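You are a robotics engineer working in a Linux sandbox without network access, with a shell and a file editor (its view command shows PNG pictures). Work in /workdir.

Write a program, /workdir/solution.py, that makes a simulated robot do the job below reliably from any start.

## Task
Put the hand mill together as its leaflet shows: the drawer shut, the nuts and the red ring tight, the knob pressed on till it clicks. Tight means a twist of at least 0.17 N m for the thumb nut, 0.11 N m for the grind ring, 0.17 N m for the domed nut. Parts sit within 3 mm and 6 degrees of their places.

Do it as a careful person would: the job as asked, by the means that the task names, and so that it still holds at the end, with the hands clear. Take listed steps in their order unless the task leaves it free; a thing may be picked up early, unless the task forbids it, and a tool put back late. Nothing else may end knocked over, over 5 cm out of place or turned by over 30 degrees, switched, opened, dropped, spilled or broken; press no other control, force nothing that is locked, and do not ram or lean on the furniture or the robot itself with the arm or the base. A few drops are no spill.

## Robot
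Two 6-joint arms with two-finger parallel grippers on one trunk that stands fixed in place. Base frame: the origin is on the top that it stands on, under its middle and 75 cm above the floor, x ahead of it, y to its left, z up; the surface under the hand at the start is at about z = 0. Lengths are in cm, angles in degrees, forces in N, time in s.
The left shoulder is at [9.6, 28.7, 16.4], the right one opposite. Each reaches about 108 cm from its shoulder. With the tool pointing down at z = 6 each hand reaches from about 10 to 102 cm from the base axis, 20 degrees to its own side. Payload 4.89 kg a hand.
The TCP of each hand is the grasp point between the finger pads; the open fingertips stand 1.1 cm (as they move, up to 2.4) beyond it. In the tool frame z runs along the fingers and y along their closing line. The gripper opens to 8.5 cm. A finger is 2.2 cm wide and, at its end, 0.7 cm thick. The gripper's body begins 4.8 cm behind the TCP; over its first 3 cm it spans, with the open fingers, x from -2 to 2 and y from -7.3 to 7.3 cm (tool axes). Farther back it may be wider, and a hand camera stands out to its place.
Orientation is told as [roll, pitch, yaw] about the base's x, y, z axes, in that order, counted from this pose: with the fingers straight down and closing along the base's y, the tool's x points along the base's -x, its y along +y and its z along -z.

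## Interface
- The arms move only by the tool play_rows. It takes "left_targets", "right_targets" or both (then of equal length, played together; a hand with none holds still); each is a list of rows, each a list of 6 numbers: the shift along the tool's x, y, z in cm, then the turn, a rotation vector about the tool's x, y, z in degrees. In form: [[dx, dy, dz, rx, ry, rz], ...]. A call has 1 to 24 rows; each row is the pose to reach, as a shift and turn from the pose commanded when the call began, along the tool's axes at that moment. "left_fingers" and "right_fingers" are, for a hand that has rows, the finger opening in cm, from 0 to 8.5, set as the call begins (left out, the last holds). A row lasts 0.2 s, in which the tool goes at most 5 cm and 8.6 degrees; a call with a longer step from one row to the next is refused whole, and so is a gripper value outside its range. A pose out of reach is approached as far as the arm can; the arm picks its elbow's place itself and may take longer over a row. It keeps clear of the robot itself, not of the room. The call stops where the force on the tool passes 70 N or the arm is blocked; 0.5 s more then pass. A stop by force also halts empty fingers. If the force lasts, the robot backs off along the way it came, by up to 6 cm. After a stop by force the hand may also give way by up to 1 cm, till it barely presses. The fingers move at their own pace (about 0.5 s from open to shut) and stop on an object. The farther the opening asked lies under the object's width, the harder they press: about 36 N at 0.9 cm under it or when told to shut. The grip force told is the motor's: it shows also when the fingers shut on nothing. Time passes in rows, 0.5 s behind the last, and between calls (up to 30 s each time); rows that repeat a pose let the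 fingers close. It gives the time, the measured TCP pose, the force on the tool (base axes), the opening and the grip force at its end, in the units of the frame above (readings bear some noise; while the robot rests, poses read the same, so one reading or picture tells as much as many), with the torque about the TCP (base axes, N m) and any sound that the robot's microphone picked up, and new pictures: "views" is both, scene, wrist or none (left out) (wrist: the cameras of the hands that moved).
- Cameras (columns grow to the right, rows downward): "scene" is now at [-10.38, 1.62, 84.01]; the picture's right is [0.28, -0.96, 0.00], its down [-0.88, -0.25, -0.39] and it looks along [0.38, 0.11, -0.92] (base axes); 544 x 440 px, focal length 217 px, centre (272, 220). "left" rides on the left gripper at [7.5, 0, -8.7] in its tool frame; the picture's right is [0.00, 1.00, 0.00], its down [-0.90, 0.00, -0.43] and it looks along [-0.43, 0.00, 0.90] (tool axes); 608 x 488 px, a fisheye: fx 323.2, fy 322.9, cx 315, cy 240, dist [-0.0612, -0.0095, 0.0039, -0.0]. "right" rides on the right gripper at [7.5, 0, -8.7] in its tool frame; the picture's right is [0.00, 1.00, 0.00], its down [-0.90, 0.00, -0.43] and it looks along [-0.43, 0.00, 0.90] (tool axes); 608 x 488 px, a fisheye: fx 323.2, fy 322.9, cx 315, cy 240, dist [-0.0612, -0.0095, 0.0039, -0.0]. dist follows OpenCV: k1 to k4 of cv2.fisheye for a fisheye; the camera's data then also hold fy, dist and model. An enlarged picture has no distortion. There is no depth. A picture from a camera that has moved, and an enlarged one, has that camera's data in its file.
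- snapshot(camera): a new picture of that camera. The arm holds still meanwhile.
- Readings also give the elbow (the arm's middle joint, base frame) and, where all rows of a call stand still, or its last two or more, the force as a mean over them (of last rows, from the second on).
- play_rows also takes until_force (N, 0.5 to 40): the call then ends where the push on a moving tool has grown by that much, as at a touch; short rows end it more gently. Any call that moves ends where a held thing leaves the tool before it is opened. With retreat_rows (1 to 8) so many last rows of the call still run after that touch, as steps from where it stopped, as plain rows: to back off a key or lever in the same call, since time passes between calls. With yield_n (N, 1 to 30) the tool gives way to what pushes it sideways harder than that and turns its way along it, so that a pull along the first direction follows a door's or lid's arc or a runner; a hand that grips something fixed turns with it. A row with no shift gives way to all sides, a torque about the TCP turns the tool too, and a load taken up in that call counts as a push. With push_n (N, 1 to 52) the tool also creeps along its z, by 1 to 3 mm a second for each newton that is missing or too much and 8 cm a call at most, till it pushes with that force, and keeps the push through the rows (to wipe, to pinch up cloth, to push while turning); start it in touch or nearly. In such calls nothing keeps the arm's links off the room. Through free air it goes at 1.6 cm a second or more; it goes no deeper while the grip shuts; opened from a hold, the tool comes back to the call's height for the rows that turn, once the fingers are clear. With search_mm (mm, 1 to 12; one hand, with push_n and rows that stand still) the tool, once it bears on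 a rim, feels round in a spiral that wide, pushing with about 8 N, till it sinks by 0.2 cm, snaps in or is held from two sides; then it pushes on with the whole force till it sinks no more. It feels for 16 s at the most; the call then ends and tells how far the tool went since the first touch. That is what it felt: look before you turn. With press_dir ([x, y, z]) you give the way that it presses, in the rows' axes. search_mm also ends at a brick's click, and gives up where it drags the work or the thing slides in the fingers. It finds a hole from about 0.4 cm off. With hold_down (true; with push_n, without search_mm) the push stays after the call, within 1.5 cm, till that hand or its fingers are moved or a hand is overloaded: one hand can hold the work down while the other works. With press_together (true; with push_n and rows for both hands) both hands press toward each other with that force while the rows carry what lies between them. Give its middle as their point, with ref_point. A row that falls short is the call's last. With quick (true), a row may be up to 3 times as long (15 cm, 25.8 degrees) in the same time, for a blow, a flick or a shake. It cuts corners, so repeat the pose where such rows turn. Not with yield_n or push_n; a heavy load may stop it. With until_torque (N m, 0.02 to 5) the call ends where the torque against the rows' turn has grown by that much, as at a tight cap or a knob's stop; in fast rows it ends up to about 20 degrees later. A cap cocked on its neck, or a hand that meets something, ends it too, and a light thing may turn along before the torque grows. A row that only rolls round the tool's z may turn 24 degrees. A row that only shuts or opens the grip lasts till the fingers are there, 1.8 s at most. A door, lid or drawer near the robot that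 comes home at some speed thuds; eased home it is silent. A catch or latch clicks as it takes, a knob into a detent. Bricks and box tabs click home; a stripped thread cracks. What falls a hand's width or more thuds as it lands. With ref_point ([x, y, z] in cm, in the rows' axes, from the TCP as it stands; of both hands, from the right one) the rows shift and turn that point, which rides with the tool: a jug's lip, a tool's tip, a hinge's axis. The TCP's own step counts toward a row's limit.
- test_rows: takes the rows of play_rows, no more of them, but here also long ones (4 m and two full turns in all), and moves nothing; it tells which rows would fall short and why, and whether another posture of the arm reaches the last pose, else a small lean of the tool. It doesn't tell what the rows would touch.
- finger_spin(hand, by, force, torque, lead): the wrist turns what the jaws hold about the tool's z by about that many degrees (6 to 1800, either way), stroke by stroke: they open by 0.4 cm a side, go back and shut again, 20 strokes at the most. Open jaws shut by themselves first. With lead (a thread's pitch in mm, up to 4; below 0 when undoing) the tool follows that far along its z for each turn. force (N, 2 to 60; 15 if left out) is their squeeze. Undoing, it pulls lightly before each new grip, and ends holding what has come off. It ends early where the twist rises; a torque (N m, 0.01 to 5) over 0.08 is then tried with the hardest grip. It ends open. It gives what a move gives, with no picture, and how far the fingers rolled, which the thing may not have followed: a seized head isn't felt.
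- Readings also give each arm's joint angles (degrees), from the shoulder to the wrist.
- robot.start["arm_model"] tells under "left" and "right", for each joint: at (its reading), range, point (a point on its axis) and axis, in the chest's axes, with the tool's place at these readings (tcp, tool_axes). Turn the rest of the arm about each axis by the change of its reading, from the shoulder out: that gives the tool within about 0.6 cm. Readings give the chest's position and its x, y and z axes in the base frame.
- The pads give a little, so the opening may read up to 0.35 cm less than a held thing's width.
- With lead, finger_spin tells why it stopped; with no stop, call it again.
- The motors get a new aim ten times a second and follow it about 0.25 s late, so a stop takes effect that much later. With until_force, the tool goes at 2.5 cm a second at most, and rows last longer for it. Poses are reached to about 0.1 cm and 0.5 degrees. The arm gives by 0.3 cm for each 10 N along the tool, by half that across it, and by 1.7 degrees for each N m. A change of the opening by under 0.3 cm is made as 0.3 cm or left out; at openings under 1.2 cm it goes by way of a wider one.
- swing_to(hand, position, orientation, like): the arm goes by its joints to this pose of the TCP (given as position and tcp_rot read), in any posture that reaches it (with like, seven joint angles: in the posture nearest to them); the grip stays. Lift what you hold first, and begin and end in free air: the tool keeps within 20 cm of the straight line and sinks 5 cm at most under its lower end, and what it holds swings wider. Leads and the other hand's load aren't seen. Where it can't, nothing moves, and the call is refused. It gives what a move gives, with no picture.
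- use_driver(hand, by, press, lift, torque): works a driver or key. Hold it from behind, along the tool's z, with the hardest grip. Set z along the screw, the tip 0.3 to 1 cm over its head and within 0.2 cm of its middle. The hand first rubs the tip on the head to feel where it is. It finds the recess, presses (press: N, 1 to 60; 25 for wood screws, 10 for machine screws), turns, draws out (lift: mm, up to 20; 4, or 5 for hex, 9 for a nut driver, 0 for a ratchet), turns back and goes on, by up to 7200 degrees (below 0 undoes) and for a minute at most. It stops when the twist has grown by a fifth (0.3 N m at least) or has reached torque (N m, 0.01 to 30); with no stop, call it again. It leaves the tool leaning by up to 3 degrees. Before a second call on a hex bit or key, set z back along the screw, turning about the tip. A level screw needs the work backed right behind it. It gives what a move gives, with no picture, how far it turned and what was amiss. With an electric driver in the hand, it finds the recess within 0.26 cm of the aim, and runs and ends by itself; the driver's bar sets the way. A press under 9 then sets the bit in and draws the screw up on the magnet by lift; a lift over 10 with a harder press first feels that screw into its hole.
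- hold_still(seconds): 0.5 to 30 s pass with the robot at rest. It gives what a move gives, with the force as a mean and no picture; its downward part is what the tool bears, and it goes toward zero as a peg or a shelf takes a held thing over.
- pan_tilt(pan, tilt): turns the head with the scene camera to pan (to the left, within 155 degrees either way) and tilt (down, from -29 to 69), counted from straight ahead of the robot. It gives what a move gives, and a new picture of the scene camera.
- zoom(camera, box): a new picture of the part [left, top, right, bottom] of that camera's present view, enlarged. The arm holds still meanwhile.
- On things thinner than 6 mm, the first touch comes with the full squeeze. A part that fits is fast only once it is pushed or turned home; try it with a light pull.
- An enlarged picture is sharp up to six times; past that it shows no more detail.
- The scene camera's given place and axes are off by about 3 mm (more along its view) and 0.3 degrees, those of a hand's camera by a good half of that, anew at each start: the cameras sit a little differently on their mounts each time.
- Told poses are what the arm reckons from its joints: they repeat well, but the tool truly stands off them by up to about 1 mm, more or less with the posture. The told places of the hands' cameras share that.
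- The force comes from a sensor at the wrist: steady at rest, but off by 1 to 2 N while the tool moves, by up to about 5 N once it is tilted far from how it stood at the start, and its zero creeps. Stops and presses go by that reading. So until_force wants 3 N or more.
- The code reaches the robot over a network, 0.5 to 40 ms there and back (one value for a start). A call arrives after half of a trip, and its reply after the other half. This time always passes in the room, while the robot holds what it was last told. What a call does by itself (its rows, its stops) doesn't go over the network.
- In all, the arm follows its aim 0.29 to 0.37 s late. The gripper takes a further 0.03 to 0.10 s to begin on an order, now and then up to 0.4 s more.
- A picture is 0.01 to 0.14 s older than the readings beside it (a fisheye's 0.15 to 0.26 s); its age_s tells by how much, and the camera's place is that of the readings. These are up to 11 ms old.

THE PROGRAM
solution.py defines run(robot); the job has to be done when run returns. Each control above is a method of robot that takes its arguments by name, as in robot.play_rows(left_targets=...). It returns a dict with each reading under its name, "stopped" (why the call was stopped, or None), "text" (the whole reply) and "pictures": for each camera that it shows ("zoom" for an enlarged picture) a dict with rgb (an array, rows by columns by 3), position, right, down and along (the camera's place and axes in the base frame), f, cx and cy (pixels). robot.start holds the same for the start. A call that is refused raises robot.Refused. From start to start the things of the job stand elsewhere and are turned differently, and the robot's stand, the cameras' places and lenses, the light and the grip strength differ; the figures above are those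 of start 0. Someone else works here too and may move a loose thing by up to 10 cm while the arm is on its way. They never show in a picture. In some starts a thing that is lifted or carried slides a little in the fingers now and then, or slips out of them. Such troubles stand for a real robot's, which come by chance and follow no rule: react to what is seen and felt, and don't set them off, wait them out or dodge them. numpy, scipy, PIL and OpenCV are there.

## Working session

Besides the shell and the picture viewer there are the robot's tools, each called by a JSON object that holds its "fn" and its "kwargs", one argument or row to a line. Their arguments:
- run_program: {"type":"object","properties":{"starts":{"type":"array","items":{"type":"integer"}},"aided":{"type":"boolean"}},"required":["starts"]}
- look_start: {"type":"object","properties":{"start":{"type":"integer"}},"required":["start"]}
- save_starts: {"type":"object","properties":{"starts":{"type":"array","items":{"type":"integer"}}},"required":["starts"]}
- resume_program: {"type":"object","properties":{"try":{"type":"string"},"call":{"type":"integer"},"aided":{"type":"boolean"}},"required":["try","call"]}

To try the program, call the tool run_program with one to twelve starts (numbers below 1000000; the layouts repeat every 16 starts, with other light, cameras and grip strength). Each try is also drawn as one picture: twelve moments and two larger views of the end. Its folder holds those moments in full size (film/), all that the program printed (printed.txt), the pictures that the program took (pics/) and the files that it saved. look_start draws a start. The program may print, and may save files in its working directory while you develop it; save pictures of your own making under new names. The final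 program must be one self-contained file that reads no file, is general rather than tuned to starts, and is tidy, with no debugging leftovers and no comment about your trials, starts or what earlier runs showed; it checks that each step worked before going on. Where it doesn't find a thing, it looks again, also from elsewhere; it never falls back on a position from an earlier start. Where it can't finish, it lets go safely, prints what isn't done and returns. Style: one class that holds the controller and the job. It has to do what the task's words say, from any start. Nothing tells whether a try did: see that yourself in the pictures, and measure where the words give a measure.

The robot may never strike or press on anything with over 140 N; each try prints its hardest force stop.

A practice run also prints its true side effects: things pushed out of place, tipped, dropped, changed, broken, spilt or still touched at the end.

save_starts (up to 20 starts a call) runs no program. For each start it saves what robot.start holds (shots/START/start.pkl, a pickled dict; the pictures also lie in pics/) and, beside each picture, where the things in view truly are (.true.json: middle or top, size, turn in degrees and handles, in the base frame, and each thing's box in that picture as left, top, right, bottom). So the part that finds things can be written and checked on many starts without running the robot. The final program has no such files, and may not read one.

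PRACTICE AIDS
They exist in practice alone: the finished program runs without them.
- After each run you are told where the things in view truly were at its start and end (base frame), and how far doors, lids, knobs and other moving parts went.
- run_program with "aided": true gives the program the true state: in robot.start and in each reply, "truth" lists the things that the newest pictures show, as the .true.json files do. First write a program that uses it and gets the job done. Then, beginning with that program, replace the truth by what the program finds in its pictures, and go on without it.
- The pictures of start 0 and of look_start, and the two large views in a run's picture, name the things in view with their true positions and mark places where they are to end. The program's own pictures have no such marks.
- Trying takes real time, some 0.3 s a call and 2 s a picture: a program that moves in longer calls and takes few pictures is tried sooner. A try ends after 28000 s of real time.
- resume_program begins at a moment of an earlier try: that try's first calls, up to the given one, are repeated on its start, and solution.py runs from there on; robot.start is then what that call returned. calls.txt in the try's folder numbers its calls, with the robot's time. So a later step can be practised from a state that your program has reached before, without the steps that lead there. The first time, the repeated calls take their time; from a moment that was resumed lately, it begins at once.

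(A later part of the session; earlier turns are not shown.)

{"fn": "run_program", "kwargs": {
  "starts": [2008,2012,2013,161,162,165,171,168,170,173,172,169],
  "aided": true
}}

```text
start 2008: the program ran to its end; ended at 3764 s after 1635 calls; force stops 0; side effects: none; picture: runs/063_start2008/film.png
truly, at the start (base frame, cm): mill case middle [35.4, 8.8, 6.9], turned 70.0 degrees; grounds drawer middle [19.3, 28.0, 1.9], turned 148.0 degrees; mill spindle middle [40.4, -22.6, 6.8], turned -94.0 degrees; cone burr middle [44.5, -25.8, 1.5], turned -144.0 degrees; ring burr middle [38.7, 29.1, 0.9], turned -43.0 degrees; bean hopper middle [32.3, 38.6, 2.1], turned 91.0 degrees; bearing bridge middle [33.8, 47.9, 0.9], turned 179.0 degrees; mill spring middle [17.6, -4.5, 0.6], turned -144.0 degrees; spring collar middle [47.8, -1.8, 0.4], turned 101.0 degrees; mill crank middle [19.5, 4.2, 1.1], turned 135.0 degrees; thumb nut middle [30.3, -28.6, 0.7], turned -158.0 degrees; thumb nut middle [47.8, 8.8, 0.7], turned 82.0 degrees; grind ring middle [45.6, 24.3, 0.7], turned -3.0 degrees; domed nut middle [30.4, -16.4, 2.3], turned 61.0 degrees; crank knob middle [25.4, -17.9, 1.5], turned 43.0 degrees; hand mill leaflet middle [64.2, 6.8, 13.3], turned -90.0 degrees
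truly, at the end (base frame, cm): mill case middle [31.4, 12.7, 6.9], turned 98.0 degrees; grounds drawer middle [32.5, 12.9, 2.9], turned 98.0 degrees; mill spindle middle [31.3, 12.7, 11.8], turned -38.0 degrees; cone burr middle [31.3, 12.7, 7.5], turned -51.0 degrees; ring burr middle [31.4, 12.7, 7.5], turned 0.0 degrees; bean hopper middle [31.4, 12.7, 9.7], turned 52.0 degrees; bearing bridge middle [31.4, 12.7, 12.7], turned 98.0 degrees; mill spring middle [31.4, 12.7, 14.7], turned -126.0 degrees; spring collar middle [29.7, 12.6, 9.3], turned 155.0 degrees; mill crank middle [19.5, 4.2, 1.1], turned 135.0 degrees; thumb nut middle [30.6, 17.9, 13.3], turned -149.0 degrees; thumb nut middle [32.1, 7.4, 13.3], turned 32.0 degrees; grind ring middle [31.4, 12.7, 13.4], turned -16.0 degrees; domed nut middle [30.4, -16.4, 2.3], turned 61.0 degrees; crank knob middle [25.4, -17.9, 1.5], turned 43.0 degrees
truly, parts that move: pizza box lid flap turns from 90 (shut) to 0 (open) degrees: 0 at the start, 0 to 0 on the way, 0 at the end; pizza box right lid wing turns from 90 (shut) to 0 (open) degrees: 0 at the start, 0 to 0 on the way, 0 at the end
trying again: the bridge has slipped
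trying again: the bridge has slipped
trying again: the first nut was missed
trying again: the collar has not stayed in its place
trying again: the collar is nowhere to be seen
trying again: the collar is nowhere to be seen
trying again: the collar is nowhere to be seen
trying again: the collar is nowhere to be seen
trying again: the collar is nowhere to be seen
trying again: the collar is nowhere to be seen
Stopped because the collar is nowhere to be seen. Not done: put the collar on; put the crank on; screw the dom

start 2012: the program ran to its end; ended at 2303 s after 973 calls; force stops 0; side effects: none; picture: runs/063_start2012/film.png
truly, at the start (base frame, cm): mill case middle [21.1, 30.3, 6.9], turned 144.0 degrees; grounds drawer middle [26.0, 51.2, 1.9], turned 108.0 degrees; mill spindle middle [40.3, 0.5, 6.8], turned -90.0 degrees; cone burr middle [48.0, 41.1, 0.9], turned 31.0 degrees; ring burr middle [46.6, 53.1, 0.9], turned -75.0 degrees; bean hopper middle [11.1, 61.5, 2.1], turned -113.0 degrees; bearing bridge middle [39.9, 61.2, 0.9], turned 174.0 degrees; mill spring middle [38.9, 25.6, 0.6], turned -156.0 degrees; spring collar middle [41.9, 39.8, 0.4], turned -175.0 degrees; mill crank middle [47.7, 21.9, 1.1], turned -71.0 degrees; thumb nut middle [32.0, 14.6, 2.1], turned 31.0 degrees; thumb nut middle [21.0, 1.3, 0.7], turned -41.0 degrees; grind ring middle [45.4, -3.8, 0.7], turned -21.0 degrees; domed nut middle [31.7, -3.3, 1.1], turned 169.0 degrees; crank knob middle [24.9, -4.2, 1.5], turned -83.0 degrees; mill parts board middle [34.8, 8.5, 1.1], turned -90.0 degrees
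truly, at the end (base frame, cm): mill case middle [33.2, 28.1, 6.9], turned 172.0 degrees; grounds drawer middle [33.5, 29.3, 2.9], turned 172.0 degrees; mill spindle middle [33.2, 28.0, 11.8], turned -98.0 degrees; cone burr middle [33.2, 28.1, 7.5], turned -57.0 degrees; ring burr middle [33.2, 28.1, 7.5], turned -131.0 degrees; bean hopper middle [33.1, 28.0, 9.7], turned -144.0 degrees; bearing bridge middle [33.3, 28.0, 12.7], turned 172.0 degrees; mill spring middle [33.3, 28.0, 14.7], turned -157.0 degrees; spring collar middle [33.2, 28.0, 15.7], turned 172.0 degrees; mill crank middle [29.6, 28.6, 17.2], turned 172.0 degrees; thumb nut middle [38.5, 27.3, 13.3], turned 42.0 degrees; thumb nut middle [28.0, 28.8, 13.3], turned -41.0 degrees; grind ring middle [33.3, 28.0, 13.4], turned 75.0 degrees; domed nut middle [33.2, 28.0, 17.9], turned 169.0 degrees; crank knob middle [25.7, 29.1, 18.3], turned -83.0 degrees; hand mill leaflet middle [64.1, 33.9, 13.3], turned -90.0 degrees
truly, parts that move: pizza box lid flap turns from 90 (shut) to 0 (open) degrees: 0 at the start, 0 to 0 on the way, 0 at the end
trying again: the cone was missed
trying again: the hopper is not where it was
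trying again: the dome is nowhere to be seen
trying again: the dome is not where it was
The hand mill is put together.

start 2013: the program ran to its end; ended at 1640 s after 733 calls; force stops 0; side effects: none; picture: runs/063_start2013/film.png
truly, at the start (base frame, cm): mill case middle [36.7, 10.9, 6.9], turned 178.0 degrees; grounds drawer middle [16.2, 28.5, 1.9], turned 48.0 degrees; mill spindle middle [45.5, -20.9, 6.8], turned -79.0 degrees; cone burr middle [38.3, 26.3, 0.9], turned -123.0 degrees; ring burr middle [23.7, 40.6, 0.9], turned 49.0 degrees; bean hopper middle [15.0, 7.8, 2.1], turned -65.0 degrees; bearing bridge middle [37.8, 35.3, 0.9], turned 131.0 degrees; mill spring middle [47.9, 21.3, 0.6], turned 56.0 degrees; spring collar middle [21.4, -23.8, 0.4], turned 9.0 degrees; mill crank middle [18.6, -4.4, 1.1], turned -34.0 degrees; thumb nut middle [38.4, -29.4, 0.7], turned -99.0 degrees; thumb nut middle [47.9, 2.7, 0.7], turned 177.0 degrees; grind ring middle [50.2, 27.3, 0.7], turned 77.0 degrees; domed nut middle [35.0, -20.8, 2.3], turned -21.0 degrees; crank knob middle [19.0, -17.5, 1.5], turned -89.0 degrees; pizza box lid flap middle [38.5, 58.5, 0.2], turned to 0.0 degrees (shut 90.0, open 0.0)
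truly, at the end (base frame, cm): mill case middle [36.6, 10.7, 6.9], turned 177.0 degrees; grounds drawer middle [36.7, 11.9, 2.9], turned 177.0 degrees; mill spindle middle [36.6, 10.7, 11.8], turned -93.0 degrees; cone burr middle [36.6, 10.6, 7.5], turned -164.0 degrees; ring burr middle [36.6, 10.6, 7.5], turned -21.0 degrees; bean hopper middle [36.6, 10.7, 9.7], turned -102.0 degrees; bearing bridge middle [36.7, 10.6, 12.7], turned -3.0 degrees; mill spring middle [36.6, 10.6, 14.7], turned 29.0 degrees; spring collar middle [36.6, 10.6, 15.7], turned 91.0 degrees; mill crank middle [32.9, 10.9, 17.2], turned 177.0 degrees; thumb nut middle [41.9, 10.4, 13.3], turned 45.0 degrees; thumb nut middle [31.3, 11.0, 13.3], turned 110.0 degrees; grind ring middle [36.7, 10.6, 13.4], turned 66.0 degrees; domed nut middle [36.6, 10.7, 17.9], turned -26.0 degrees; crank knob middle [29.0, 11.1, 18.3], turned -96.0 degrees
truly, parts that move: pizza box lid flap turns from 90 (shut) to 0 (open) degrees: 0 at the start, 0 to 0 on the way, 0 at the end
trying again: the drawer has slipped
trying again: the right hand gets to no place to see the mill from
The hand mill is put together.

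start 161: the program ran to its end; ended at 1442 s after 635 calls; force stops 0; side effects: none; picture: runs/063_start161/film.png
truly, at the start (base frame, cm): mill case middle [32.4, 13.8, 6.9], turned -85.0 degrees; grounds drawer middle [21.6, 30.5, 1.9], turned 150.0 degrees; mill spindle middle [38.4, -15.1, 6.8], turned -89.0 degrees; cone burr middle [51.1, 17.5, 0.9], turned -118.0 degrees; ring burr middle [43.6, 27.3, 0.9], turned -126.0 degrees; bean hopper middle [27.8, 48.3, 2.1], turned 74.0 degrees; bearing bridge middle [50.7, 47.8, 0.9], turned 161.0 degrees; mill spring middle [32.8, -26.7, 0.6], turned -32.0 degrees; spring collar middle [37.1, -28.7, 0.4], turned -89.0 degrees; mill crank middle [48.9, -18.7, 1.1], turned -111.0 degrees; thumb nut middle [40.9, -1.6, 2.1], turned -121.0 degrees; thumb nut middle [27.7, -7.8, 2.1], turned 16.0 degrees; grind ring middle [22.1, -12.6, 0.7], turned -175.0 degrees; domed nut middle [49.6, 6.5, 0.9], turned 43.0 degrees; crank knob middle [41.9, -24.1, 1.5], turned -176.0 degrees; hand mill leaflet middle [64.2, 18.0, 13.3], turned -90.0 degrees
truly, at the end (base frame, cm): mill case middle [32.7, 13.7, 6.9], turned -88.0 degrees; grounds drawer middle [31.5, 13.7, 2.9], turned -87.0 degrees; mill spindle middle [32.8, 13.7, 11.8], turned -87.0 degrees; cone burr middle [32.8, 13.7, 7.5], turned -76.0 degrees; ring burr middle [32.7, 13.7, 7.5], turned -100.0 degrees; bean hopper middle [32.7, 13.6, 9.7], turned 7.0 degrees; bearing bridge middle [32.8, 13.7, 12.7], turned 93.0 degrees; mill spring middle [32.8, 13.7, 14.7], turned -1.0 degrees; spring collar middle [32.8, 13.7, 15.7], turned -150.0 degrees; mill crank middle [32.9, 9.9, 17.2], turned -87.0 degrees; thumb nut middle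 [33.0, 8.4, 13.3], turned -178.0 degrees; thumb nut middle [32.5, 19.0, 13.3], turned 19.0 degrees; grind ring middle [32.8, 13.7, 13.4], turned 172.0 degrees; domed nut middle [32.8, 13.6, 17.9], turned -1.0 degrees; crank knob middle [33.1, 6.0, 18.3], turned -173.0 degrees; dispenser tap leaflet middle [64.2, -45.0, 13.3], turned -90.0 degrees
truly, parts that move: pizza box lid flap turns from 90 (shut) to 0 (open) degrees: 0 at the start, 0 to 0 on the way, 0 at the end
The hand mill is put together.

start 162: the program ran to its end; ended at 1590 s after 683 calls; force stops 0; side effects: none; picture: runs/063_start162/film.png
truly, at the start (base frame, cm): mill case middle [26.7, 14.5, 6.9], turned 97.0 degrees; grounds drawer middle [42.7, 14.1, 1.9], turned 103.0 degrees; mill spindle middle [42.8, -14.8, 6.8], turned -93.0 degrees; cone burr middle [40.3, 31.6, 0.9], turned 156.0 degrees; ring burr middle [39.5, 42.2, 0.9], turned -154.0 degrees; bean hopper middle [22.4, 48.8, 2.1], turned 51.0 degrees; bearing bridge middle [32.0, 33.2, 0.9], turned -89.0 degrees; mill spring middle [21.6, -2.0, 0.6], turned 30.0 degrees; spring collar middle [23.9, -23.0, 0.4], turned -23.0 degrees; mill crank middle [38.1, -24.8, 1.1], turned 45.0 degrees; thumb nut middle [50.9, -3.1, 0.7], turned -159.0 degrees; thumb nut middle [45.4, -21.0, 0.7], turned 7.0 degrees; grind ring middle [21.1, 26.7, 0.7], turned -76.0 degrees; domed nut middle [19.1, 2.4, 0.9], turned 80.0 degrees; crank knob middle [36.8, -3.2, 2.9], turned 59.0 degrees; pizza box lid flap middle [38.5, 63.5, 0.2], turned to 0.0 degrees (shut 90.0, open 0.0)
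truly, at the end (base frame, cm): mill case middle [26.5, 14.7, 6.9], turned 95.0 degrees; grounds drawer middle [27.8, 14.8, 2.9], turned 96.0 degrees; mill spindle middle [26.5, 14.7, 11.8], turned -40.0 degrees; cone burr middle [26.5, 14.6, 7.5], turned -145.0 degrees; ring burr middle [26.5, 14.7, 7.5], turned -140.0 degrees; bean hopper middle [26.5, 14.7, 9.7], turned 8.0 degrees; bearing bridge middle [26.5, 14.6, 12.7], turned -85.0 degrees; mill spring middle [26.5, 14.7, 14.7], turned 36.0 degrees; spring collar middle [26.5, 14.7, 15.7], turned 10.0 degrees; mill crank middle [28.9, 17.5, 17.1], turned 50.0 degrees; thumb nut middle [26.0, 20.0, 13.3], turned -164.0 degrees; thumb nut middle [26.9, 9.4, 13.3], turned 25.0 degrees; grind ring middle [26.5, 14.6, 13.4], turned -92.0 degrees; domed nut middle [28.6, -2.0, 0.9], turned 61.0 degrees; crank knob middle [37.1, -3.2, 2.9], turned 58.0 degrees; dispenser tap leaflet middle [64.2, -45.0, 13.3], turned -90.0 degrees
truly, parts that move: pizza box lid flap turns from 90 (shut) to 0 (open) degrees: 0 at the start, 0 to 0 on the way, 0 at the end
trying again: the ring did not come up
trying again: the right hand did not arrive: stopped in row 5 (right hand): the held thing left the tool; the
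trying again: the dome was missed
trying again: there is no way to take the dome
trying again: there is no way to take the dome
trying again: there is no way to take the dome
trying again: there is no way to take the dome
trying again: there is no way to take the dome
Stopped because there is no way to take the dome. Not done: screw the domed nut tight; press the knob on; set

start 165: the program ran to its end; ended at 1664 s after 772 calls; force stops 0; side effects: none; picture: runs/063_start165/film.png
truly, at the start (base frame, cm): mill case middle [35.2, 12.7, 6.9], turned 23.0 degrees; grounds drawer middle [6.9, 21.2, 1.9], turned -166.0 degrees; mill spindle middle [40.3, -19.5, 6.8], turned -90.0 degrees; cone burr middle [32.1, 28.5, 0.9], turned -162.0 degrees; ring burr middle [48.8, 17.1, 0.9], turned 29.0 degrees; bean hopper middle [42.6, 43.1, 2.1], turned 85.0 degrees; bearing bridge middle [41.7, 32.0, 0.9], turned 162.0 degrees; mill spring middle [14.6, 6.5, 0.6], turned -156.0 degrees; spring collar middle [46.7, -2.8, 0.4], turned -52.0 degrees; mill crank middle [36.5, -29.3, 1.1], turned 175.0 degrees; thumb nut middle [21.3, 11.4, 0.7], turned 6.0 degrees; thumb nut middle [37.3, -9.1, 2.1], turned -175.0 degrees; grind ring middle [48.5, 2.5, 0.7], turned 177.0 degrees; domed nut middle [33.4, -24.6, 0.9], turned -23.0 degrees; crank knob middle [47.9, -10.3, 1.5], turned 123.0 degrees; pizza box lid flap middle [38.5, 58.5, 0.2], turned to 0.0 degrees (shut 90.0, open 0.0)
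truly, at the end (base frame, cm): mill case middle [32.3, 16.7, 6.9], turned 50.0 degrees; grounds drawer middle [33.2, 15.9, 2.9], turned 51.0 degrees; mill spindle middle [32.3, 16.7, 11.8], turned 50.0 degrees; cone burr middle [32.3, 16.7, 7.5], turned -124.0 degrees; ring burr middle [32.3, 16.7, 7.5], turned 25.0 degrees; bean hopper middle [32.3, 16.7, 9.7], turned -1.0 degrees; bearing bridge middle [32.2, 16.6, 12.7], turned 51.0 degrees; mill spring middle [32.2, 16.6, 14.7], turned -169.0 degrees; spring collar middle [32.3, 16.7, 15.7], turned 2.0 degrees; mill crank middle [34.6, 19.5, 17.2], turned 50.0 degrees; thumb nut middle [35.7, 20.7, 13.3], turned -25.0 degrees; thumb nut middle [28.9, 12.6, 13.3], turned -128.0 degrees; grind ring middle [32.2, 16.6, 13.4], turned 176.0 degrees; domed nut middle [32.3, 16.7, 17.9], turned -5.0 degrees; crank knob middle [37.2, 22.5, 18.3], turned -159.0 degrees
truly, parts that move: pizza box lid flap turns from 90 (shut) to 0 (open) degrees: 0 at the start, 0 to 0 on the way, 0 at the end
The hand mill is put together.

start 171: the program ran to its end; ended at 2931 s after 1094 calls; force stops 0; side effects: none; picture: runs/063_start171/film.png
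truly, at the start (base frame, cm): mill case middle [14.4, 8.7, 6.9], turned 12.0 degrees; grounds drawer middle [-0.4, 14.5, 1.9], turned -175.0 degrees; mill spindle middle [30.3, -19.5, 6.8], turned -90.0 degrees; cone burr middle [26.1, 3.4, 0.9], turned -115.0 degrees; ring burr middle [30.1, 23.6, 0.9], turned 4.0 degrees; bean hopper middle [29.8, 13.8, 2.1], turned -119.0 degrees; bearing bridge middle [28.8, 33.7, 0.9], turned -22.0 degrees; mill spring middle [24.1, -29.5, 0.6], turned -132.0 degrees; spring collar middle [17.6, -11.2, 1.8], turned -64.0 degrees; mill crank middle [11.0, -13.2, 1.1], turned -107.0 degrees; thumb nut middle [42.0, -0.4, 0.7], turned 99.0 degrees; thumb nut middle [25.6, -17.8, 2.1], turned 8.0 degrees; grind ring middle [38.5, -11.7, 0.7], turned 27.0 degrees; domed nut middle [11.1, -4.2, 0.9], turned -149.0 degrees; crank knob middle [32.0, -25.5, 1.5], turned -156.0 degrees; hand mill leaflet middle [54.4, 9.4, 13.3], turned -90.0 degrees
truly, at the end (base frame, cm): mill case middle [34.6, 12.6, 6.9], turned -91.0 degrees; grounds drawer middle [33.4, 12.6, 2.9], turned -91.0 degrees; mill spindle middle [34.6, 12.6, 11.8], turned -69.0 degrees; cone burr middle [34.7, 12.6, 7.5], turned -60.0 degrees; ring burr middle [31.5, 21.1, 0.9], turned -12.0 degrees; bean hopper middle [31.1, 26.2, 2.1], turned -52.0 degrees; bearing bridge middle [28.8, 33.7, 0.9], turned -22.0 degrees; mill spring middle [24.1, -29.5, 0.6], turned -132.0 degrees; spring collar middle [17.6, -11.2, 1.8], turned -64.0 degrees; mill crank middle [11.0, -13.2, 1.1], turned -107.0 degrees; thumb nut middle [42.0, -0.4, 0.7], turned 99.0 degrees; thumb nut middle [25.6, -17.8, 2.1], turned 8.0 degrees; grind ring middle [38.5, -11.7, 0.7], turned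 27.0 degrees; domed nut middle [11.1, -4.2, 0.9], turned -149.0 degrees; crank knob middle [32.0, -25.5, 1.5], turned -156.0 degrees; dispenser tap leaflet middle [54.2, -50.0, 13.3], turned -90.0 degrees
truly, parts that move: pizza box lid flap turns from 90 (shut) to 0 (open) degrees: 0 at the start, 0 to 0 on the way, 0 at the end; pizza box right lid wing turns from 90 (shut) to 0 (open) degrees: 0 at the start, 0 to 0 on the way, 0 at the end
trying again: the burr was met too early
trying again: the burr has slipped
trying again: the burr is nowhere to be seen
trying again: the burr is nowhere to be seen
trying again: the burr is nowhere to be seen
trying again: the burr is nowhere to be seen
trying again: the burr is nowhere to be seen
Stopped because the burr is nowhere to be seen. Not done: put the burr in; put the hopper in; put the bridge i

start 168: the program ran to its end; ended at 1575 s after 731 calls; force stops 0; side effects: none; picture: runs/063_start168/film.png
truly, at the start (base frame, cm): mill case middle [35.4, 8.8, 6.9], turned 70.0 degrees; grounds drawer middle [19.3, 28.0, 1.9], turned 148.0 degrees; mill spindle middle [40.4, -22.7, 6.8], turned -94.0 degrees; cone burr middle [44.4, -25.8, 1.5], turned -144.0 degrees; ring burr middle [38.8, 29.1, 0.9], turned -43.0 degrees; bean hopper middle [32.3, 38.6, 2.1], turned 91.0 degrees; bearing bridge middle [33.9, 47.9, 0.9], turned 179.0 degrees; mill spring middle [17.6, -4.5, 0.6], turned -144.0 degrees; spring collar middle [47.8, -1.8, 0.4], turned 101.0 degrees; mill crank middle [19.5, 4.2, 1.1], turned 135.0 degrees; thumb nut middle [30.3, -28.6, 0.7], turned -158.0 degrees; thumb nut middle [47.8, 8.8, 0.7], turned 82.0 degrees; grind ring middle [45.6, 24.3, 0.7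], turned -3.0 degrees; domed nut middle [30.4, -16.4, 2.3], turned 61.0 degrees; crank knob middle [25.4, -17.9, 1.5], turned 43.0 degrees; hand mill leaflet middle [64.3, 6.8, 13.3], turned -90.0 degrees
truly, at the end (base frame, cm): mill case middle [32.0, 9.7, 6.9], turned 105.0 degrees; grounds drawer middle [33.2, 10.0, 2.9], turned 105.0 degrees; mill spindle middle [32.0, 9.7, 11.8], turned 15.0 degrees; cone burr middle [32.0, 9.7, 7.5], turned 63.0 degrees; ring burr middle [32.1, 9.7, 7.5], turned 6.0 degrees; bean hopper middle [32.1, 9.6, 9.7], turned 52.0 degrees; bearing bridge middle [32.0, 9.7, 12.7], turned 105.0 degrees; mill spring middle [32.0, 9.7, 14.7], turned -131.0 degrees; spring collar middle [32.0, 9.7, 15.7], turned 117.0 degrees; mill crank middle [31.0, 13.3, 17.2], turned 105.0 degrees; thumb nut middle [30.7, 14.8, 13.3], turned -115.0 degrees; thumb nut middle [33.4, 4.6, 13.3], turned 46.0 degrees; grind ring middle [32.0, 9.7, 13.4], turned -93.0 degrees; domed nut middle [32.0, 9.7, 17.9], turned 129.0 degrees; crank knob middle [30.0, 17.1, 18.3], turned 124.0 degrees
truly, parts that move: pizza box lid flap turns from 90 (shut) to 0 (open) degrees: 0 at the start, 0 to 0 on the way, 0 at the end
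The hand mill is put together.

start 170: the program ran to its end; ended at 1635 s after 732 calls; force stops 0; side effects: none; picture: runs/063_start170/film.png
truly, at the start (base frame, cm): mill case middle [37.8, 11.3, 6.9], turned -168.0 degrees; grounds drawer middle [20.0, 23.9, 1.9], turned -77.0 degrees; mill spindle middle [38.7, -21.9, 6.8], turned -95.0 degrees; cone burr middle [44.1, -9.4, 1.6], turned -146.0 degrees; ring burr middle [31.1, 46.1, 0.9], turned 126.0 degrees; bean hopper middle [21.5, 38.8, 2.1], turned 74.0 degrees; bearing bridge middle [40.4, 33.2, 0.9], turned -22.0 degrees; mill spring middle [39.3, -3.8, 2.0], turned -108.0 degrees; mill crank middle [19.8, 4.8, 1.1], turned -4.0 degrees; thumb nut middle [19.2, 9.9, 0.7], turned 176.0 degrees; thumb nut middle [46.1, -15.2, 0.7], turned -151.0 degrees; grind ring middle [50.9, 21.9, 0.7], turned -157.0 degrees; domed nut middle [51.0, -3.3, 0.9], turned 124.0 degrees; crank knob middle [21.8, -21.3, 1.3], turned -148.0 degrees; hand mill leaflet middle [64.2, 13.0, 13.3], turned -90.0 degrees; mill parts board middle [33.9, -13.5, 1.1], turned -95.0 degrees
truly, at the end (base frame, cm): mill case middle [37.9, 11.1, 6.9], turned -168.0 degrees; grounds drawer middle [37.7, 12.3, 2.9], turned -168.0 degrees; mill spindle middle [37.9, 11.1, 11.8], turned -79.0 degrees; cone burr middle [37.9, 11.0, 7.5], turned -131.0 degrees; ring burr middle [37.8, 11.1, 7.5], turned 68.0 degrees; bean hopper middle [37.9, 11.1, 9.7], turned 84.0 degrees; bearing bridge middle [37.9, 11.1, 12.7], turned 12.0 degrees; mill spring middle [37.9, 11.0, 14.7], turned -97.0 degrees; spring collar middle [37.9, 11.0, 15.7], turned -74.0 degrees; mill crank middle [34.2, 10.4, 17.2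], turned -169.0 degrees; thumb nut middle [43.1, 12.1, 13.3], turned 87.0 degrees; thumb nut middle [32.7, 10.0, 13.3], turned -139.0 degrees; grind ring middle [37.9, 11.1, 13.4], turned -172.0 degrees; domed nut middle [37.9, 11.1, 17.9], turned 90.0 degrees; crank knob middle [30.4, 9.6, 18.3], turned 31.0 degrees
truly, parts that move: pizza box lid flap turns from 90 (shut) to 0 (open) degrees: 0 at the start, 0 to 0 on the way, 0 at the end
trying again: the burr did not come up
trying again: the burr did not come up
The hand mill is put together.

start 173: the program ran to its end; ended at 1523 s after 676 calls; force stops 0; side effects: none; picture: runs/063_start173/film.png
truly, at the start (base frame, cm): mill case middle [36.7, 10.9, 6.9], turned 178.0 degrees; grounds drawer middle [16.2, 28.5, 1.9], turned 48.0 degrees; mill spindle middle [45.5, -20.9, 6.8], turned -79.0 degrees; cone burr middle [38.3, 26.3, 0.9], turned -123.0 degrees; ring burr middle [23.7, 40.6, 0.9], turned 49.0 degrees; bean hopper middle [15.0, 7.8, 2.1], turned -65.0 degrees; bearing bridge middle [37.8, 35.3, 0.9], turned 131.0 degrees; mill spring middle [47.9, 21.3, 0.6], turned 56.0 degrees; spring collar middle [21.4, -23.8, 0.4], turned 9.0 degrees; mill crank middle [18.6, -4.4, 1.1], turned -34.0 degrees; thumb nut middle [38.4, -29.4, 0.7], turned -99.0 degrees; thumb nut middle [47.9, 2.7, 0.7], turned 177.0 degrees; grind ring middle [50.2, 27.3, 0.7], turned 77.0 degrees; domed nut middle [35.0, -20.8, 2.3], turned -21.0 degrees; crank knob middle [19.0, -17.5, 1.5], turned -89.0 degrees; hand mill leaflet middle [64.2, 12.9, 13.3], turned -91.0 degrees
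truly, at the end (base frame, cm): mill case middle [36.6, 10.7, 6.9], turned 177.0 degrees; grounds drawer middle [36.6, 11.9, 2.9], turned 177.0 degrees; mill spindle middle [36.6, 10.6, 11.8], turned -93.0 degrees; cone burr middle [36.6, 10.7, 7.5], turned 136.0 degrees; ring burr middle [36.5, 10.7, 7.5], turned -30.0 degrees; bean hopper middle [36.5, 10.7, 9.7], turned -92.0 degrees; bearing bridge middle [36.7, 10.6, 12.7], turned -3.0 degrees; mill spring middle [36.7, 10.6, 14.7], turned 24.0 degrees; spring collar middle [36.6, 10.6, 15.7], turned 89.0 degrees; mill crank middle [32.9, 10.9, 17.2], turned 177.0 degrees; thumb nut middle [31.3, 11.0, 13.3], turned -79.0 degrees; thumb nut middle [41.9, 10.4, 13.3], turned 178.0 degrees; grind ring middle [36.7, 10.6, 13.4], turned 54.0 degrees; domed nut middle [36.6, 10.7, 17.9], turned -23.0 degrees; crank knob middle [29.0, 11.1, 18.3], turned -102.0 degrees
truly, parts that move: pizza box lid flap turns from 90 (shut) to 0 (open) degrees: 0 at the start, 0 to 0 on the way, 0 at the end
trying again: the left hand did not arrive: stopped in row 12 (left hand): the held thing left the tool; the c
The hand mill is put together.

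start 172: the program ran to its end; ended at 1563 s after 709 calls; force stops 0; side effects: none; picture: runs/063_start172/film.png
truly, at the start (base frame, cm): mill case middle [21.1, 30.3, 6.9], turned 144.0 degrees; grounds drawer middle [26.0, 51.2, 1.9], turned 108.0 degrees; mill spindle middle [40.3, 0.5, 6.8], turned -90.0 degrees; cone burr middle [48.0, 41.1, 0.9], turned 31.0 degrees; ring burr middle [46.6, 53.1, 0.9], turned -75.0 degrees; bean hopper middle [11.1, 61.5, 2.1], turned -113.0 degrees; bearing bridge middle [39.9, 61.2, 0.9], turned 174.0 degrees; mill spring middle [38.9, 25.6, 0.6], turned -156.0 degrees; spring collar middle [41.9, 39.8, 0.4], turned -175.0 degrees; mill crank middle [47.7, 21.9, 1.1], turned -71.0 degrees; thumb nut middle [32.0, 14.6, 2.1], turned 31.0 degrees; thumb nut middle [21.0, 1.3, 0.7], turned -41.0 degrees; grind ring middle [45.4, -3.8, 0.7], turned -21.0 degrees; domed nut middle [31.7, -3.3, 1.1], turned 169.0 degrees; crank knob middle [24.9, -4.2, 1.5], turned -83.0 degrees; mill parts board middle [34.8, 8.5, 1.1], turned -90.0 degrees
truly, at the end (base frame, cm): mill case middle [33.3, 29.3, 6.9], turned 170.0 degrees; grounds drawer middle [33.4, 30.5, 2.9], turned 170.0 degrees; mill spindle middle [33.3, 29.3, 11.8], turned -99.0 degrees; cone burr middle [33.2, 29.3, 7.5], turned -69.0 degrees; ring burr middle [33.2, 29.3, 7.5], turned -141.0 degrees; bean hopper middle [33.2, 29.3, 9.7], turned -145.0 degrees; bearing bridge middle [33.3, 29.3, 12.7], turned 170.0 degrees; mill spring middle [33.3, 29.3, 14.7], turned 179.0 degrees; spring collar middle [33.3, 29.3, 15.7], turned 171.0 degrees; mill crank middle [29.7, 30.0, 17.3], turned 170.0 degrees; thumb nut middle [38.5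, 28.4, 13.3], turned 29.0 degrees; thumb nut middle [28.0, 30.2, 13.3], turned -67.0 degrees; grind ring middle [33.3, 29.3, 13.4], turned 89.0 degrees; domed nut middle [33.3, 29.4, 17.9], turned -110.0 degrees; crank knob middle [25.8, 30.6, 18.4], turned -100.0 degrees; hand mill leaflet middle [64.1, 33.9, 13.3], turned -90.0 degrees
truly, parts that move: pizza box lid flap turns from 90 (shut) to 0 (open) degrees: 0 at the start, 0 to 0 on the way, 0 at the end
trying again: the burr did not come up
The hand mill is put together.

start 169: the program ran to its end; ended at 1648 s after 732 calls; force stops 1, the hardest at 70 N; side effects: none; picture: runs/063_start169/film.png
truly, at the start (base frame, cm): mill case middle [31.6, 11.0, 6.9], turned -93.0 degrees; grounds drawer middle [26.6, 26.5, 1.9], turned -76.0 degrees; mill spindle middle [29.9, -19.9, 6.8], turned -78.0 degrees; cone burr middle [25.0, -5.8, 2.3], turned 72.0 degrees; ring burr middle [43.0, 16.1, 0.9], turned 87.0 degrees; bean hopper middle [46.2, 30.5, 2.1], turned -116.0 degrees; bearing bridge middle [24.4, 40.5, 0.9], turned -104.0 degrees; mill spring middle [39.4, -3.7, 0.6], turned 166.0 degrees; spring collar middle [45.2, 5.2, 0.4], turned 154.0 degrees; mill crank middle [20.8, 14.3, 1.1], turned -88.0 degrees; thumb nut middle [42.9, -24.9, 0.7], turned 103.0 degrees; thumb nut middle [17.8, -26.5, 0.7], turned 94.0 degrees; grind ring middle [50.2, 20.3, 0.7], turned -16.0 degrees; domed nut middle [45.3, -19.6, 0.9], turned -55.0 degrees; crank knob middle [15.4, -16.6, 2.9], turned -34.0 degrees; pizza box lid flap middle [38.5, 58.5, 0.2], turned to 0.0 degrees (shut 90.0, open 0.0)
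truly, at the end (base frame, cm): mill case middle [30.9, 11.2, 6.9], turned -89.0 degrees; grounds drawer middle [29.7, 11.2, 2.9], turned -88.0 degrees; mill spindle middle [30.9, 11.2, 11.8], turned -88.0 degrees; cone burr middle [30.9, 11.2, 7.5], turned -3.0 degrees; ring burr middle [30.9, 11.2, 7.5], turned 144.0 degrees; bean hopper middle [31.0, 11.1, 9.7], turned -179.0 degrees; bearing bridge middle [30.9, 11.3, 12.7], turned -88.0 degrees; mill spring middle [30.9, 11.3, 14.7], turned 176.0 degrees; spring collar middle [30.9, 11.2, 15.7], turned 178.0 degrees; mill crank middle [31.0, 7.5, 17.3], turned -88.0 degrees; thumb nut middle [31.0, 5.9, 13.3], turned 54.0 degrees; thumb nut middle [30.8, 16.5, 13.3], turned -129.0 degrees; grind ring middle [30.9, 11.3, 13.4], turned -35.0 degrees; domed nut middle [30.9, 11.2, 17.9], turned -58.0 degrees; crank knob middle [31.2, 3.6, 18.4], turned -44.0 degrees
truly, parts that move: pizza box lid flap turns from 90 (shut) to 0 (open) degrees: 0 at the start, 0 to 0 on the way, 0 at the end
trying again: the right hand did not arrive: stopped in row 24 (right hand): the force on the tool passed its
The hand mill is put together.
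```

```bash
cd /workdir; sed -n '/STEP 13/,/trying again: the collar is nowhere/p' runs/063_start2008/log.txt | cut -c1-210 | head -32; echo ======169; grep -n -B14 -A8 "force on the tool passed" runs/063_start169/log.txt | cut -c1-260 | head -50
```

```text
#645 1407s/1360 STEP 13 put the spring on
#645 1407s/1360 plan spring left lean 0 cost 1.1 [17.63 -4.50 2.90 y-162.0 t180.0] [31.41 12.66 16.96 y-141.0 t180.0]
#647 1410s/1362 last look spring [17.67 -4.51 -0.00 y-87.0 t0.0] share 0.54 moved [ 0.04 -0.01 -0.  ] [ 0. -0.  0.] | true err [-0.07  0.01  0.05] yaw -144 tilt 0
#652 1418s/1365 in hand spring [17.61 -4.48 6.48 y17.8 t0.2] share 0.74 moved [0.04 0.   0.01] [ 0.   -0.01  0.  ] | true err [-0.01 -0.01  0.07] yaw -145 tilt 0
#654 1423s/1369 mill case [31.30 12.63 -0.05 y98.0 t0.0] share 0.94 moved [-0.11 -0.03 -0.  ] [ 0.    0.   -0.98] | true err [-0.   -0.03  0.09] yaw 98 tilt 0
#654 1423s/1369 tip spindle [31.33 12.64 5.34 y128.0 t3.2] share 0.18 moved [-0. -0. -0.] [-0.21  0.36  0.  ] | true err [0.38 0.25 0.07] yaw -45 tilt 0
#655 1423s/1370 in hand spring [38.35 18.32 20.17 y38.9 t0.2] share 0.63 moved [ 0.01 -0.   -0.  ] [ 0.   -0.01  0.  ] | true err [ 0.05 -0.02  0.08] yaw -124 tilt 0
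#659 1429s/1374 lowered spring 4.13 [30.76, 12.29, 21.05] [0.2, 0.0, 38.0] F [0.5, 0.5, 1.6] T [-0.07, 0.06, 0.02] o 1.49 43.1
#661 1431s/1376 lowered spring 4.13 [30.71, 12.25, 21.05] [0.2, 0.0, 38.0] F [1.6, -0.1, 1.8] T [0.02, 0.22, 0.0] o 1.49 42.3
#663 1433s/1378 lowered spring 4.11 [30.76, 12.24, 21.03] [0.0, -0.1, 38.0] F [1.1, 0.2, 1.5] T [-0.03, 0.15, 0.0] o 1.49 43.0
#664 1436s/1381 felt [30.74, 12.24, 21.02] [-0.2, -0.3, 38.1] F [0.9, 0.0, 8.7] T [0.02, 0.08, 0.0] o 1.49 43.1
#666 1438s/1384 lowered spring 4.00 [30.63, 12.2, 20.92] [0.0, -0.1, 38.1] F [1.1, -0.1, 0.9] T [0.01, 0.15, -0.01] o 1.49 42.5
#668 1441s/1386 lowered spring 3.91 [30.67, 12.18, 20.83] [0.0, -0.1, 38.1] F [1.1, 0.1, 1.6] T [0.0, 0.15, 0.01] o 1.49 42.9
#670 1443s/1388 lowered spring 3.92 [30.64, 12.26, 20.84] [0.0, -0.1, 38.1] F [0.5, 0.8, 1.4] T [-0.11, 0.07, -0.01] o 1.49 42.6
  STOP 671 play_rows stopped in row 2 (left hand): it sank and bears again, or is held from two sides; the commanded pose is now the measured one
#671 1454s/1400 felt [31.28, 12.67, 16.99] [-0.1, 0.4, 38.1] F [0.7, 0.7, 2.0] T [-0.04, 0.14, 0.0] o 1.49 43.3 the left tool went since the first touch: [0.59, 0.45, -3.82] stopped in row 2 (left hand): it san
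#673 1456s/1403 lowered spring 0.05 [31.34, 12.66, 16.96] [-0.2, 0.4, 38.1] F [1.2, 0.1, 1.4] T [0.0, 0.18, 0.01] o 1.49 42.6
#679 1463s/1407 mill case [31.36 12.62 -0.01 y98.0 t0.0] share 0.82 moved [ 0.06 -0.01  0.05] [0.   0.   0.01] | true err [-0.06 -0.02  0.05] yaw 98 tilt 0
#679 1463s/1407 tip spindle [31.39 12.64 5.39 y128.0 t4.6] share 0.61 moved [0.   0.01 0.  ] [ 0.71 -0.68 -0.  ] | true err [0.43 0.35 0.03] yaw -44 tilt 0
#679 1463s/1407 sits spring [31.38 12.63 14.30 y98.0 t0.2] share 0.61 moved [0.01 0.01 0.2 ] [ 0.16  0.19 -0.  ] | true err [ 0.02  0.07 -0.15] yaw -126 tilt 0
#679 1463s/1407 STEP 14 put the collar on
#679 1463s/1407 plan collar right lean 0 cost 1.1 [47.73 -1.84 2.67 y-154.6 t180.0] [31.36 12.62 17.94 y-127.0 t180.0]
#682 1470s/1411 last look collar [47.81 -1.77 -0.03 y-109.6 t0.0] share 0.94 moved [0.08 0.07 0.  ] [ 0. -0. -0.] | true err [-0.01 -0.03  0.02] yaw 101 tilt 0
#687 1479s/1415 in hand collar [47.78 -1.78 6.52 y25.3 t0.1] share 0.71 moved [0.09 0.   0.  ] [-0.   -0.04  0.  ] | true err [-0.08 -0.02  0.07] yaw 102 tilt 0
#689 1481s/1417 mill case [31.34 12.69 -0.01 y97.9 t0.0] share 0.92 moved [-0.02  0.07 -0.  ] [-0.   -0.   -0.09] | true err [-0.04 -0.09  0.05] yaw 98 tilt 0
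#689 1481s/1417 tip spindle [31.37 12.70 5.38 y127.9 t4.0] share 0.24 moved [-0. -0. -0.] [-0.65  0.3   0.  ] | true err [0.42 0.22 0.03] yaw -44 tilt 0
#690 1481s/1418 in hand collar [36.67 19.92 20.12 y53.1 t0.4] share 0.73 moved [ 0.01 -0.    0.01] [-0.  0. -0.] | true err [ 0.03 -0.02  0.07] yaw 129 tilt 0
#694 1488s/1422 lowered collar 2.88 [30.71, 12.31, 20.82] [-0.2, 0.1, 52.6] F [-0.5, -0.2, 0.0] T [-0.01, -0.1, 0.02] o 2.15 42.8
#696 1490s/1424 lowered collar 2.89 [30.6, 12.32, 20.83] [-0.2, 0.1, 52.6] F [-1.2, -0.7, -0.3] T [0.07, -0.18, 0.0] o 2.15 42.9
#698 1492s/1426 lowered collar 2.89 [30.65, 12.31, 20.83] [-0.2, 0.1, 52.6] F [-0.8, -0.7, -0.1] T [0.13, -0.11, -0.01] o 2.15 42.4
#699 1495s/1430 felt [30.77, 12.32, 20.8] [-0.2, -0.2, 52.6] F [-1.0, -0.3, 8.1] T [0.06, -0.2, 0.01] o 2.15 43.0
#701 1497s/1432 lowered collar 2.82 [30.58, 12.25, 20.76] [0.1, 0.0, 53.1] F [-0.6, -0.5, -0.2] T [0.07, -0.11, 0.01] o 2.15 43.3
======169
43-#133 371s/437 judge dome 2 r [33.82 -37.10 -0.00 y-31.4 t0.0] score 0.38 lead 0.29 colour 0.56 | true err [11.48 17.5   0.05] yaw -55 tilt 0
44-#138 385s/462 judge dome 2 r [45.32 -19.51 -0.00 y85.6 t0.0] score 0.57 lead 0.40 colour 0.38 | true err [-0.02 -0.09  0.05] yaw -55 tilt 0
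45-#140 392s/489 judge dome 3 r [45.33 -19.54 -0.01 y-129.5 t0.0] score 0.72 lead 0.42 colour 0.38 | true err [-0.03 -0.06  0.06] yaw -55 tilt 0
46-#140 392s/492 candidates spring [39.49 -3.67 0.00 y0.0 t0.0] 0.48 [33.88 -37.00 0.00 y-0.0 t0.0] 0.26 [19.52 51.61 -0.00 y-0.0 t0.0] 0.19 [55.13 -29.42 -0.00 y0.0 t0.0] 0.18
47-#145 408s/508 judge spring 2 r [39.43 -3.62 -0.00 y93.6 t0.0] score 1.40 lead 0.57 colour 0.61 | true err [-0.03 -0.08  0.05] yaw 166 tilt 0
48-#145 408s/508 STEP 2 make room
49-#145 408s/643 spot [31.63 11.09 -0.01 y-93.4 t0.1] [('crank', True)] []
50-#145 408s/643 shift crank left 0 [21.10 10.38 3.47 y152.0 t180.0] [44.69 -5.68 3.46 y100.0 t180.0]
51-#148 446s/653 last look crank [20.82 17.89 0.02 y-88.1 t0.0] share 0.78 moved [-0.02  0.01  0.01] [-0.01 -0.01 -0.06] | true err [-0.14  0.06 -0.02] yaw -88 tilt 0
52-#153 454s/657 in hand crank [20.81 17.94 6.60 y-88.4 t0.6] share 0.78 moved [ 0.09  0.03 -0.05] [-0.02  0.53  0.27] | true err [-0.12  0.02 -0.07] yaw -89 tilt 0
53-#156 463s/662 lowered crank 0.05 [44.75, -5.81, 3.51] [-0.1, -0.3, -79.6] F [0.1, -0.1, 0.3] T [-0.01, 0.02, 0.01] o 0.59 25.7
54-#163 474s/673 judge crank 2 l [50.57 -0.92 0.02 y-140.0 t0.0] score 1.17 lead 0.43 colour 0.55 | true err [-0.17  0.06 -0.02] yaw -140 tilt 0
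55-#163 474s/673 STEP 3 put the drawer in
56-#163 474s/679 plan drawer right lean 0 [25.94 21.85 5.07 y-165.9 t179.9] [23.38 7.26 6.27 y176.6 t179.9]
57:  STOP 165 play_rows stopped in row 24 (right hand): the force on the tool passed its limit at 70 N (the readings are from after the stop); the commanded pose is now the measured one
58:trying again: the right hand did not arrive: stopped in row 24 (right hand): the force on the tool passed its limit at 70 N (the readings are from after the stop); the commanded pose is now the measured one
59-#167 492s/691 plan drawer right lean 0 [25.94 21.85 5.07 y-165.9 t179.9] [23.38 7.26 6.27 y176.6 t179.9]
60-#169 496s/693 last look drawer [27.45 26.81 -0.06 y-75.9 t0.1] share 0.74 moved [-0.15  0.1  -0.03] [ 0.01 -0.03 -0.04] | true err [ 0.02 -0.09  0.07] yaw -76 tilt 0
61-#174 504s/697 in hand drawer [27.43 26.82 6.43 y-75.8 t0.6] share 0.64 moved [0.02 0.02 0.05] [-0.11 -0.26 -0.05] | true err [-0.04 -0.1  -0.01] yaw -76 tilt 0
62-#176 508s/701 mill case [30.65 11.22 -0.01 y-85.1 t0.0] share 0.50 moved [-0.98  0.13 -0.  ] [0.01 0.05 8.3 ] | true err [-0.05 -0.02  0.05] yaw -85 tilt 0
63-#178 511s/704 in hand drawer [18.67 10.23 1.19 y-85.1 t0.3] share 0.73 moved [ 0.02 -0.01  0.03] [0.14 0.15 0.  ] | true err [-0.07 -0.06  0.01] yaw -85 tilt 1
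64-#180 518s/706 drawer in [23.09, 6.29, 6.31] [0.2, 0.0, 4.7] F [0.4, 0.2, -1.4] T [-0.04, 0.06, 0.01] o 0.41 23.1 stops so far: 1, the hardest at 70 N
65-#181 518s/707 mill case [30.59 11.33 -0.00 y-84.5 t0.0] share 0.51 moved [-0.05  0.11  0.01] [-0.    0.    0.61] | true err [ 0.01 -0.13  0.04] yaw -85 tilt 0
66-#183 521s/708 STEP 4 shut the drawer
```

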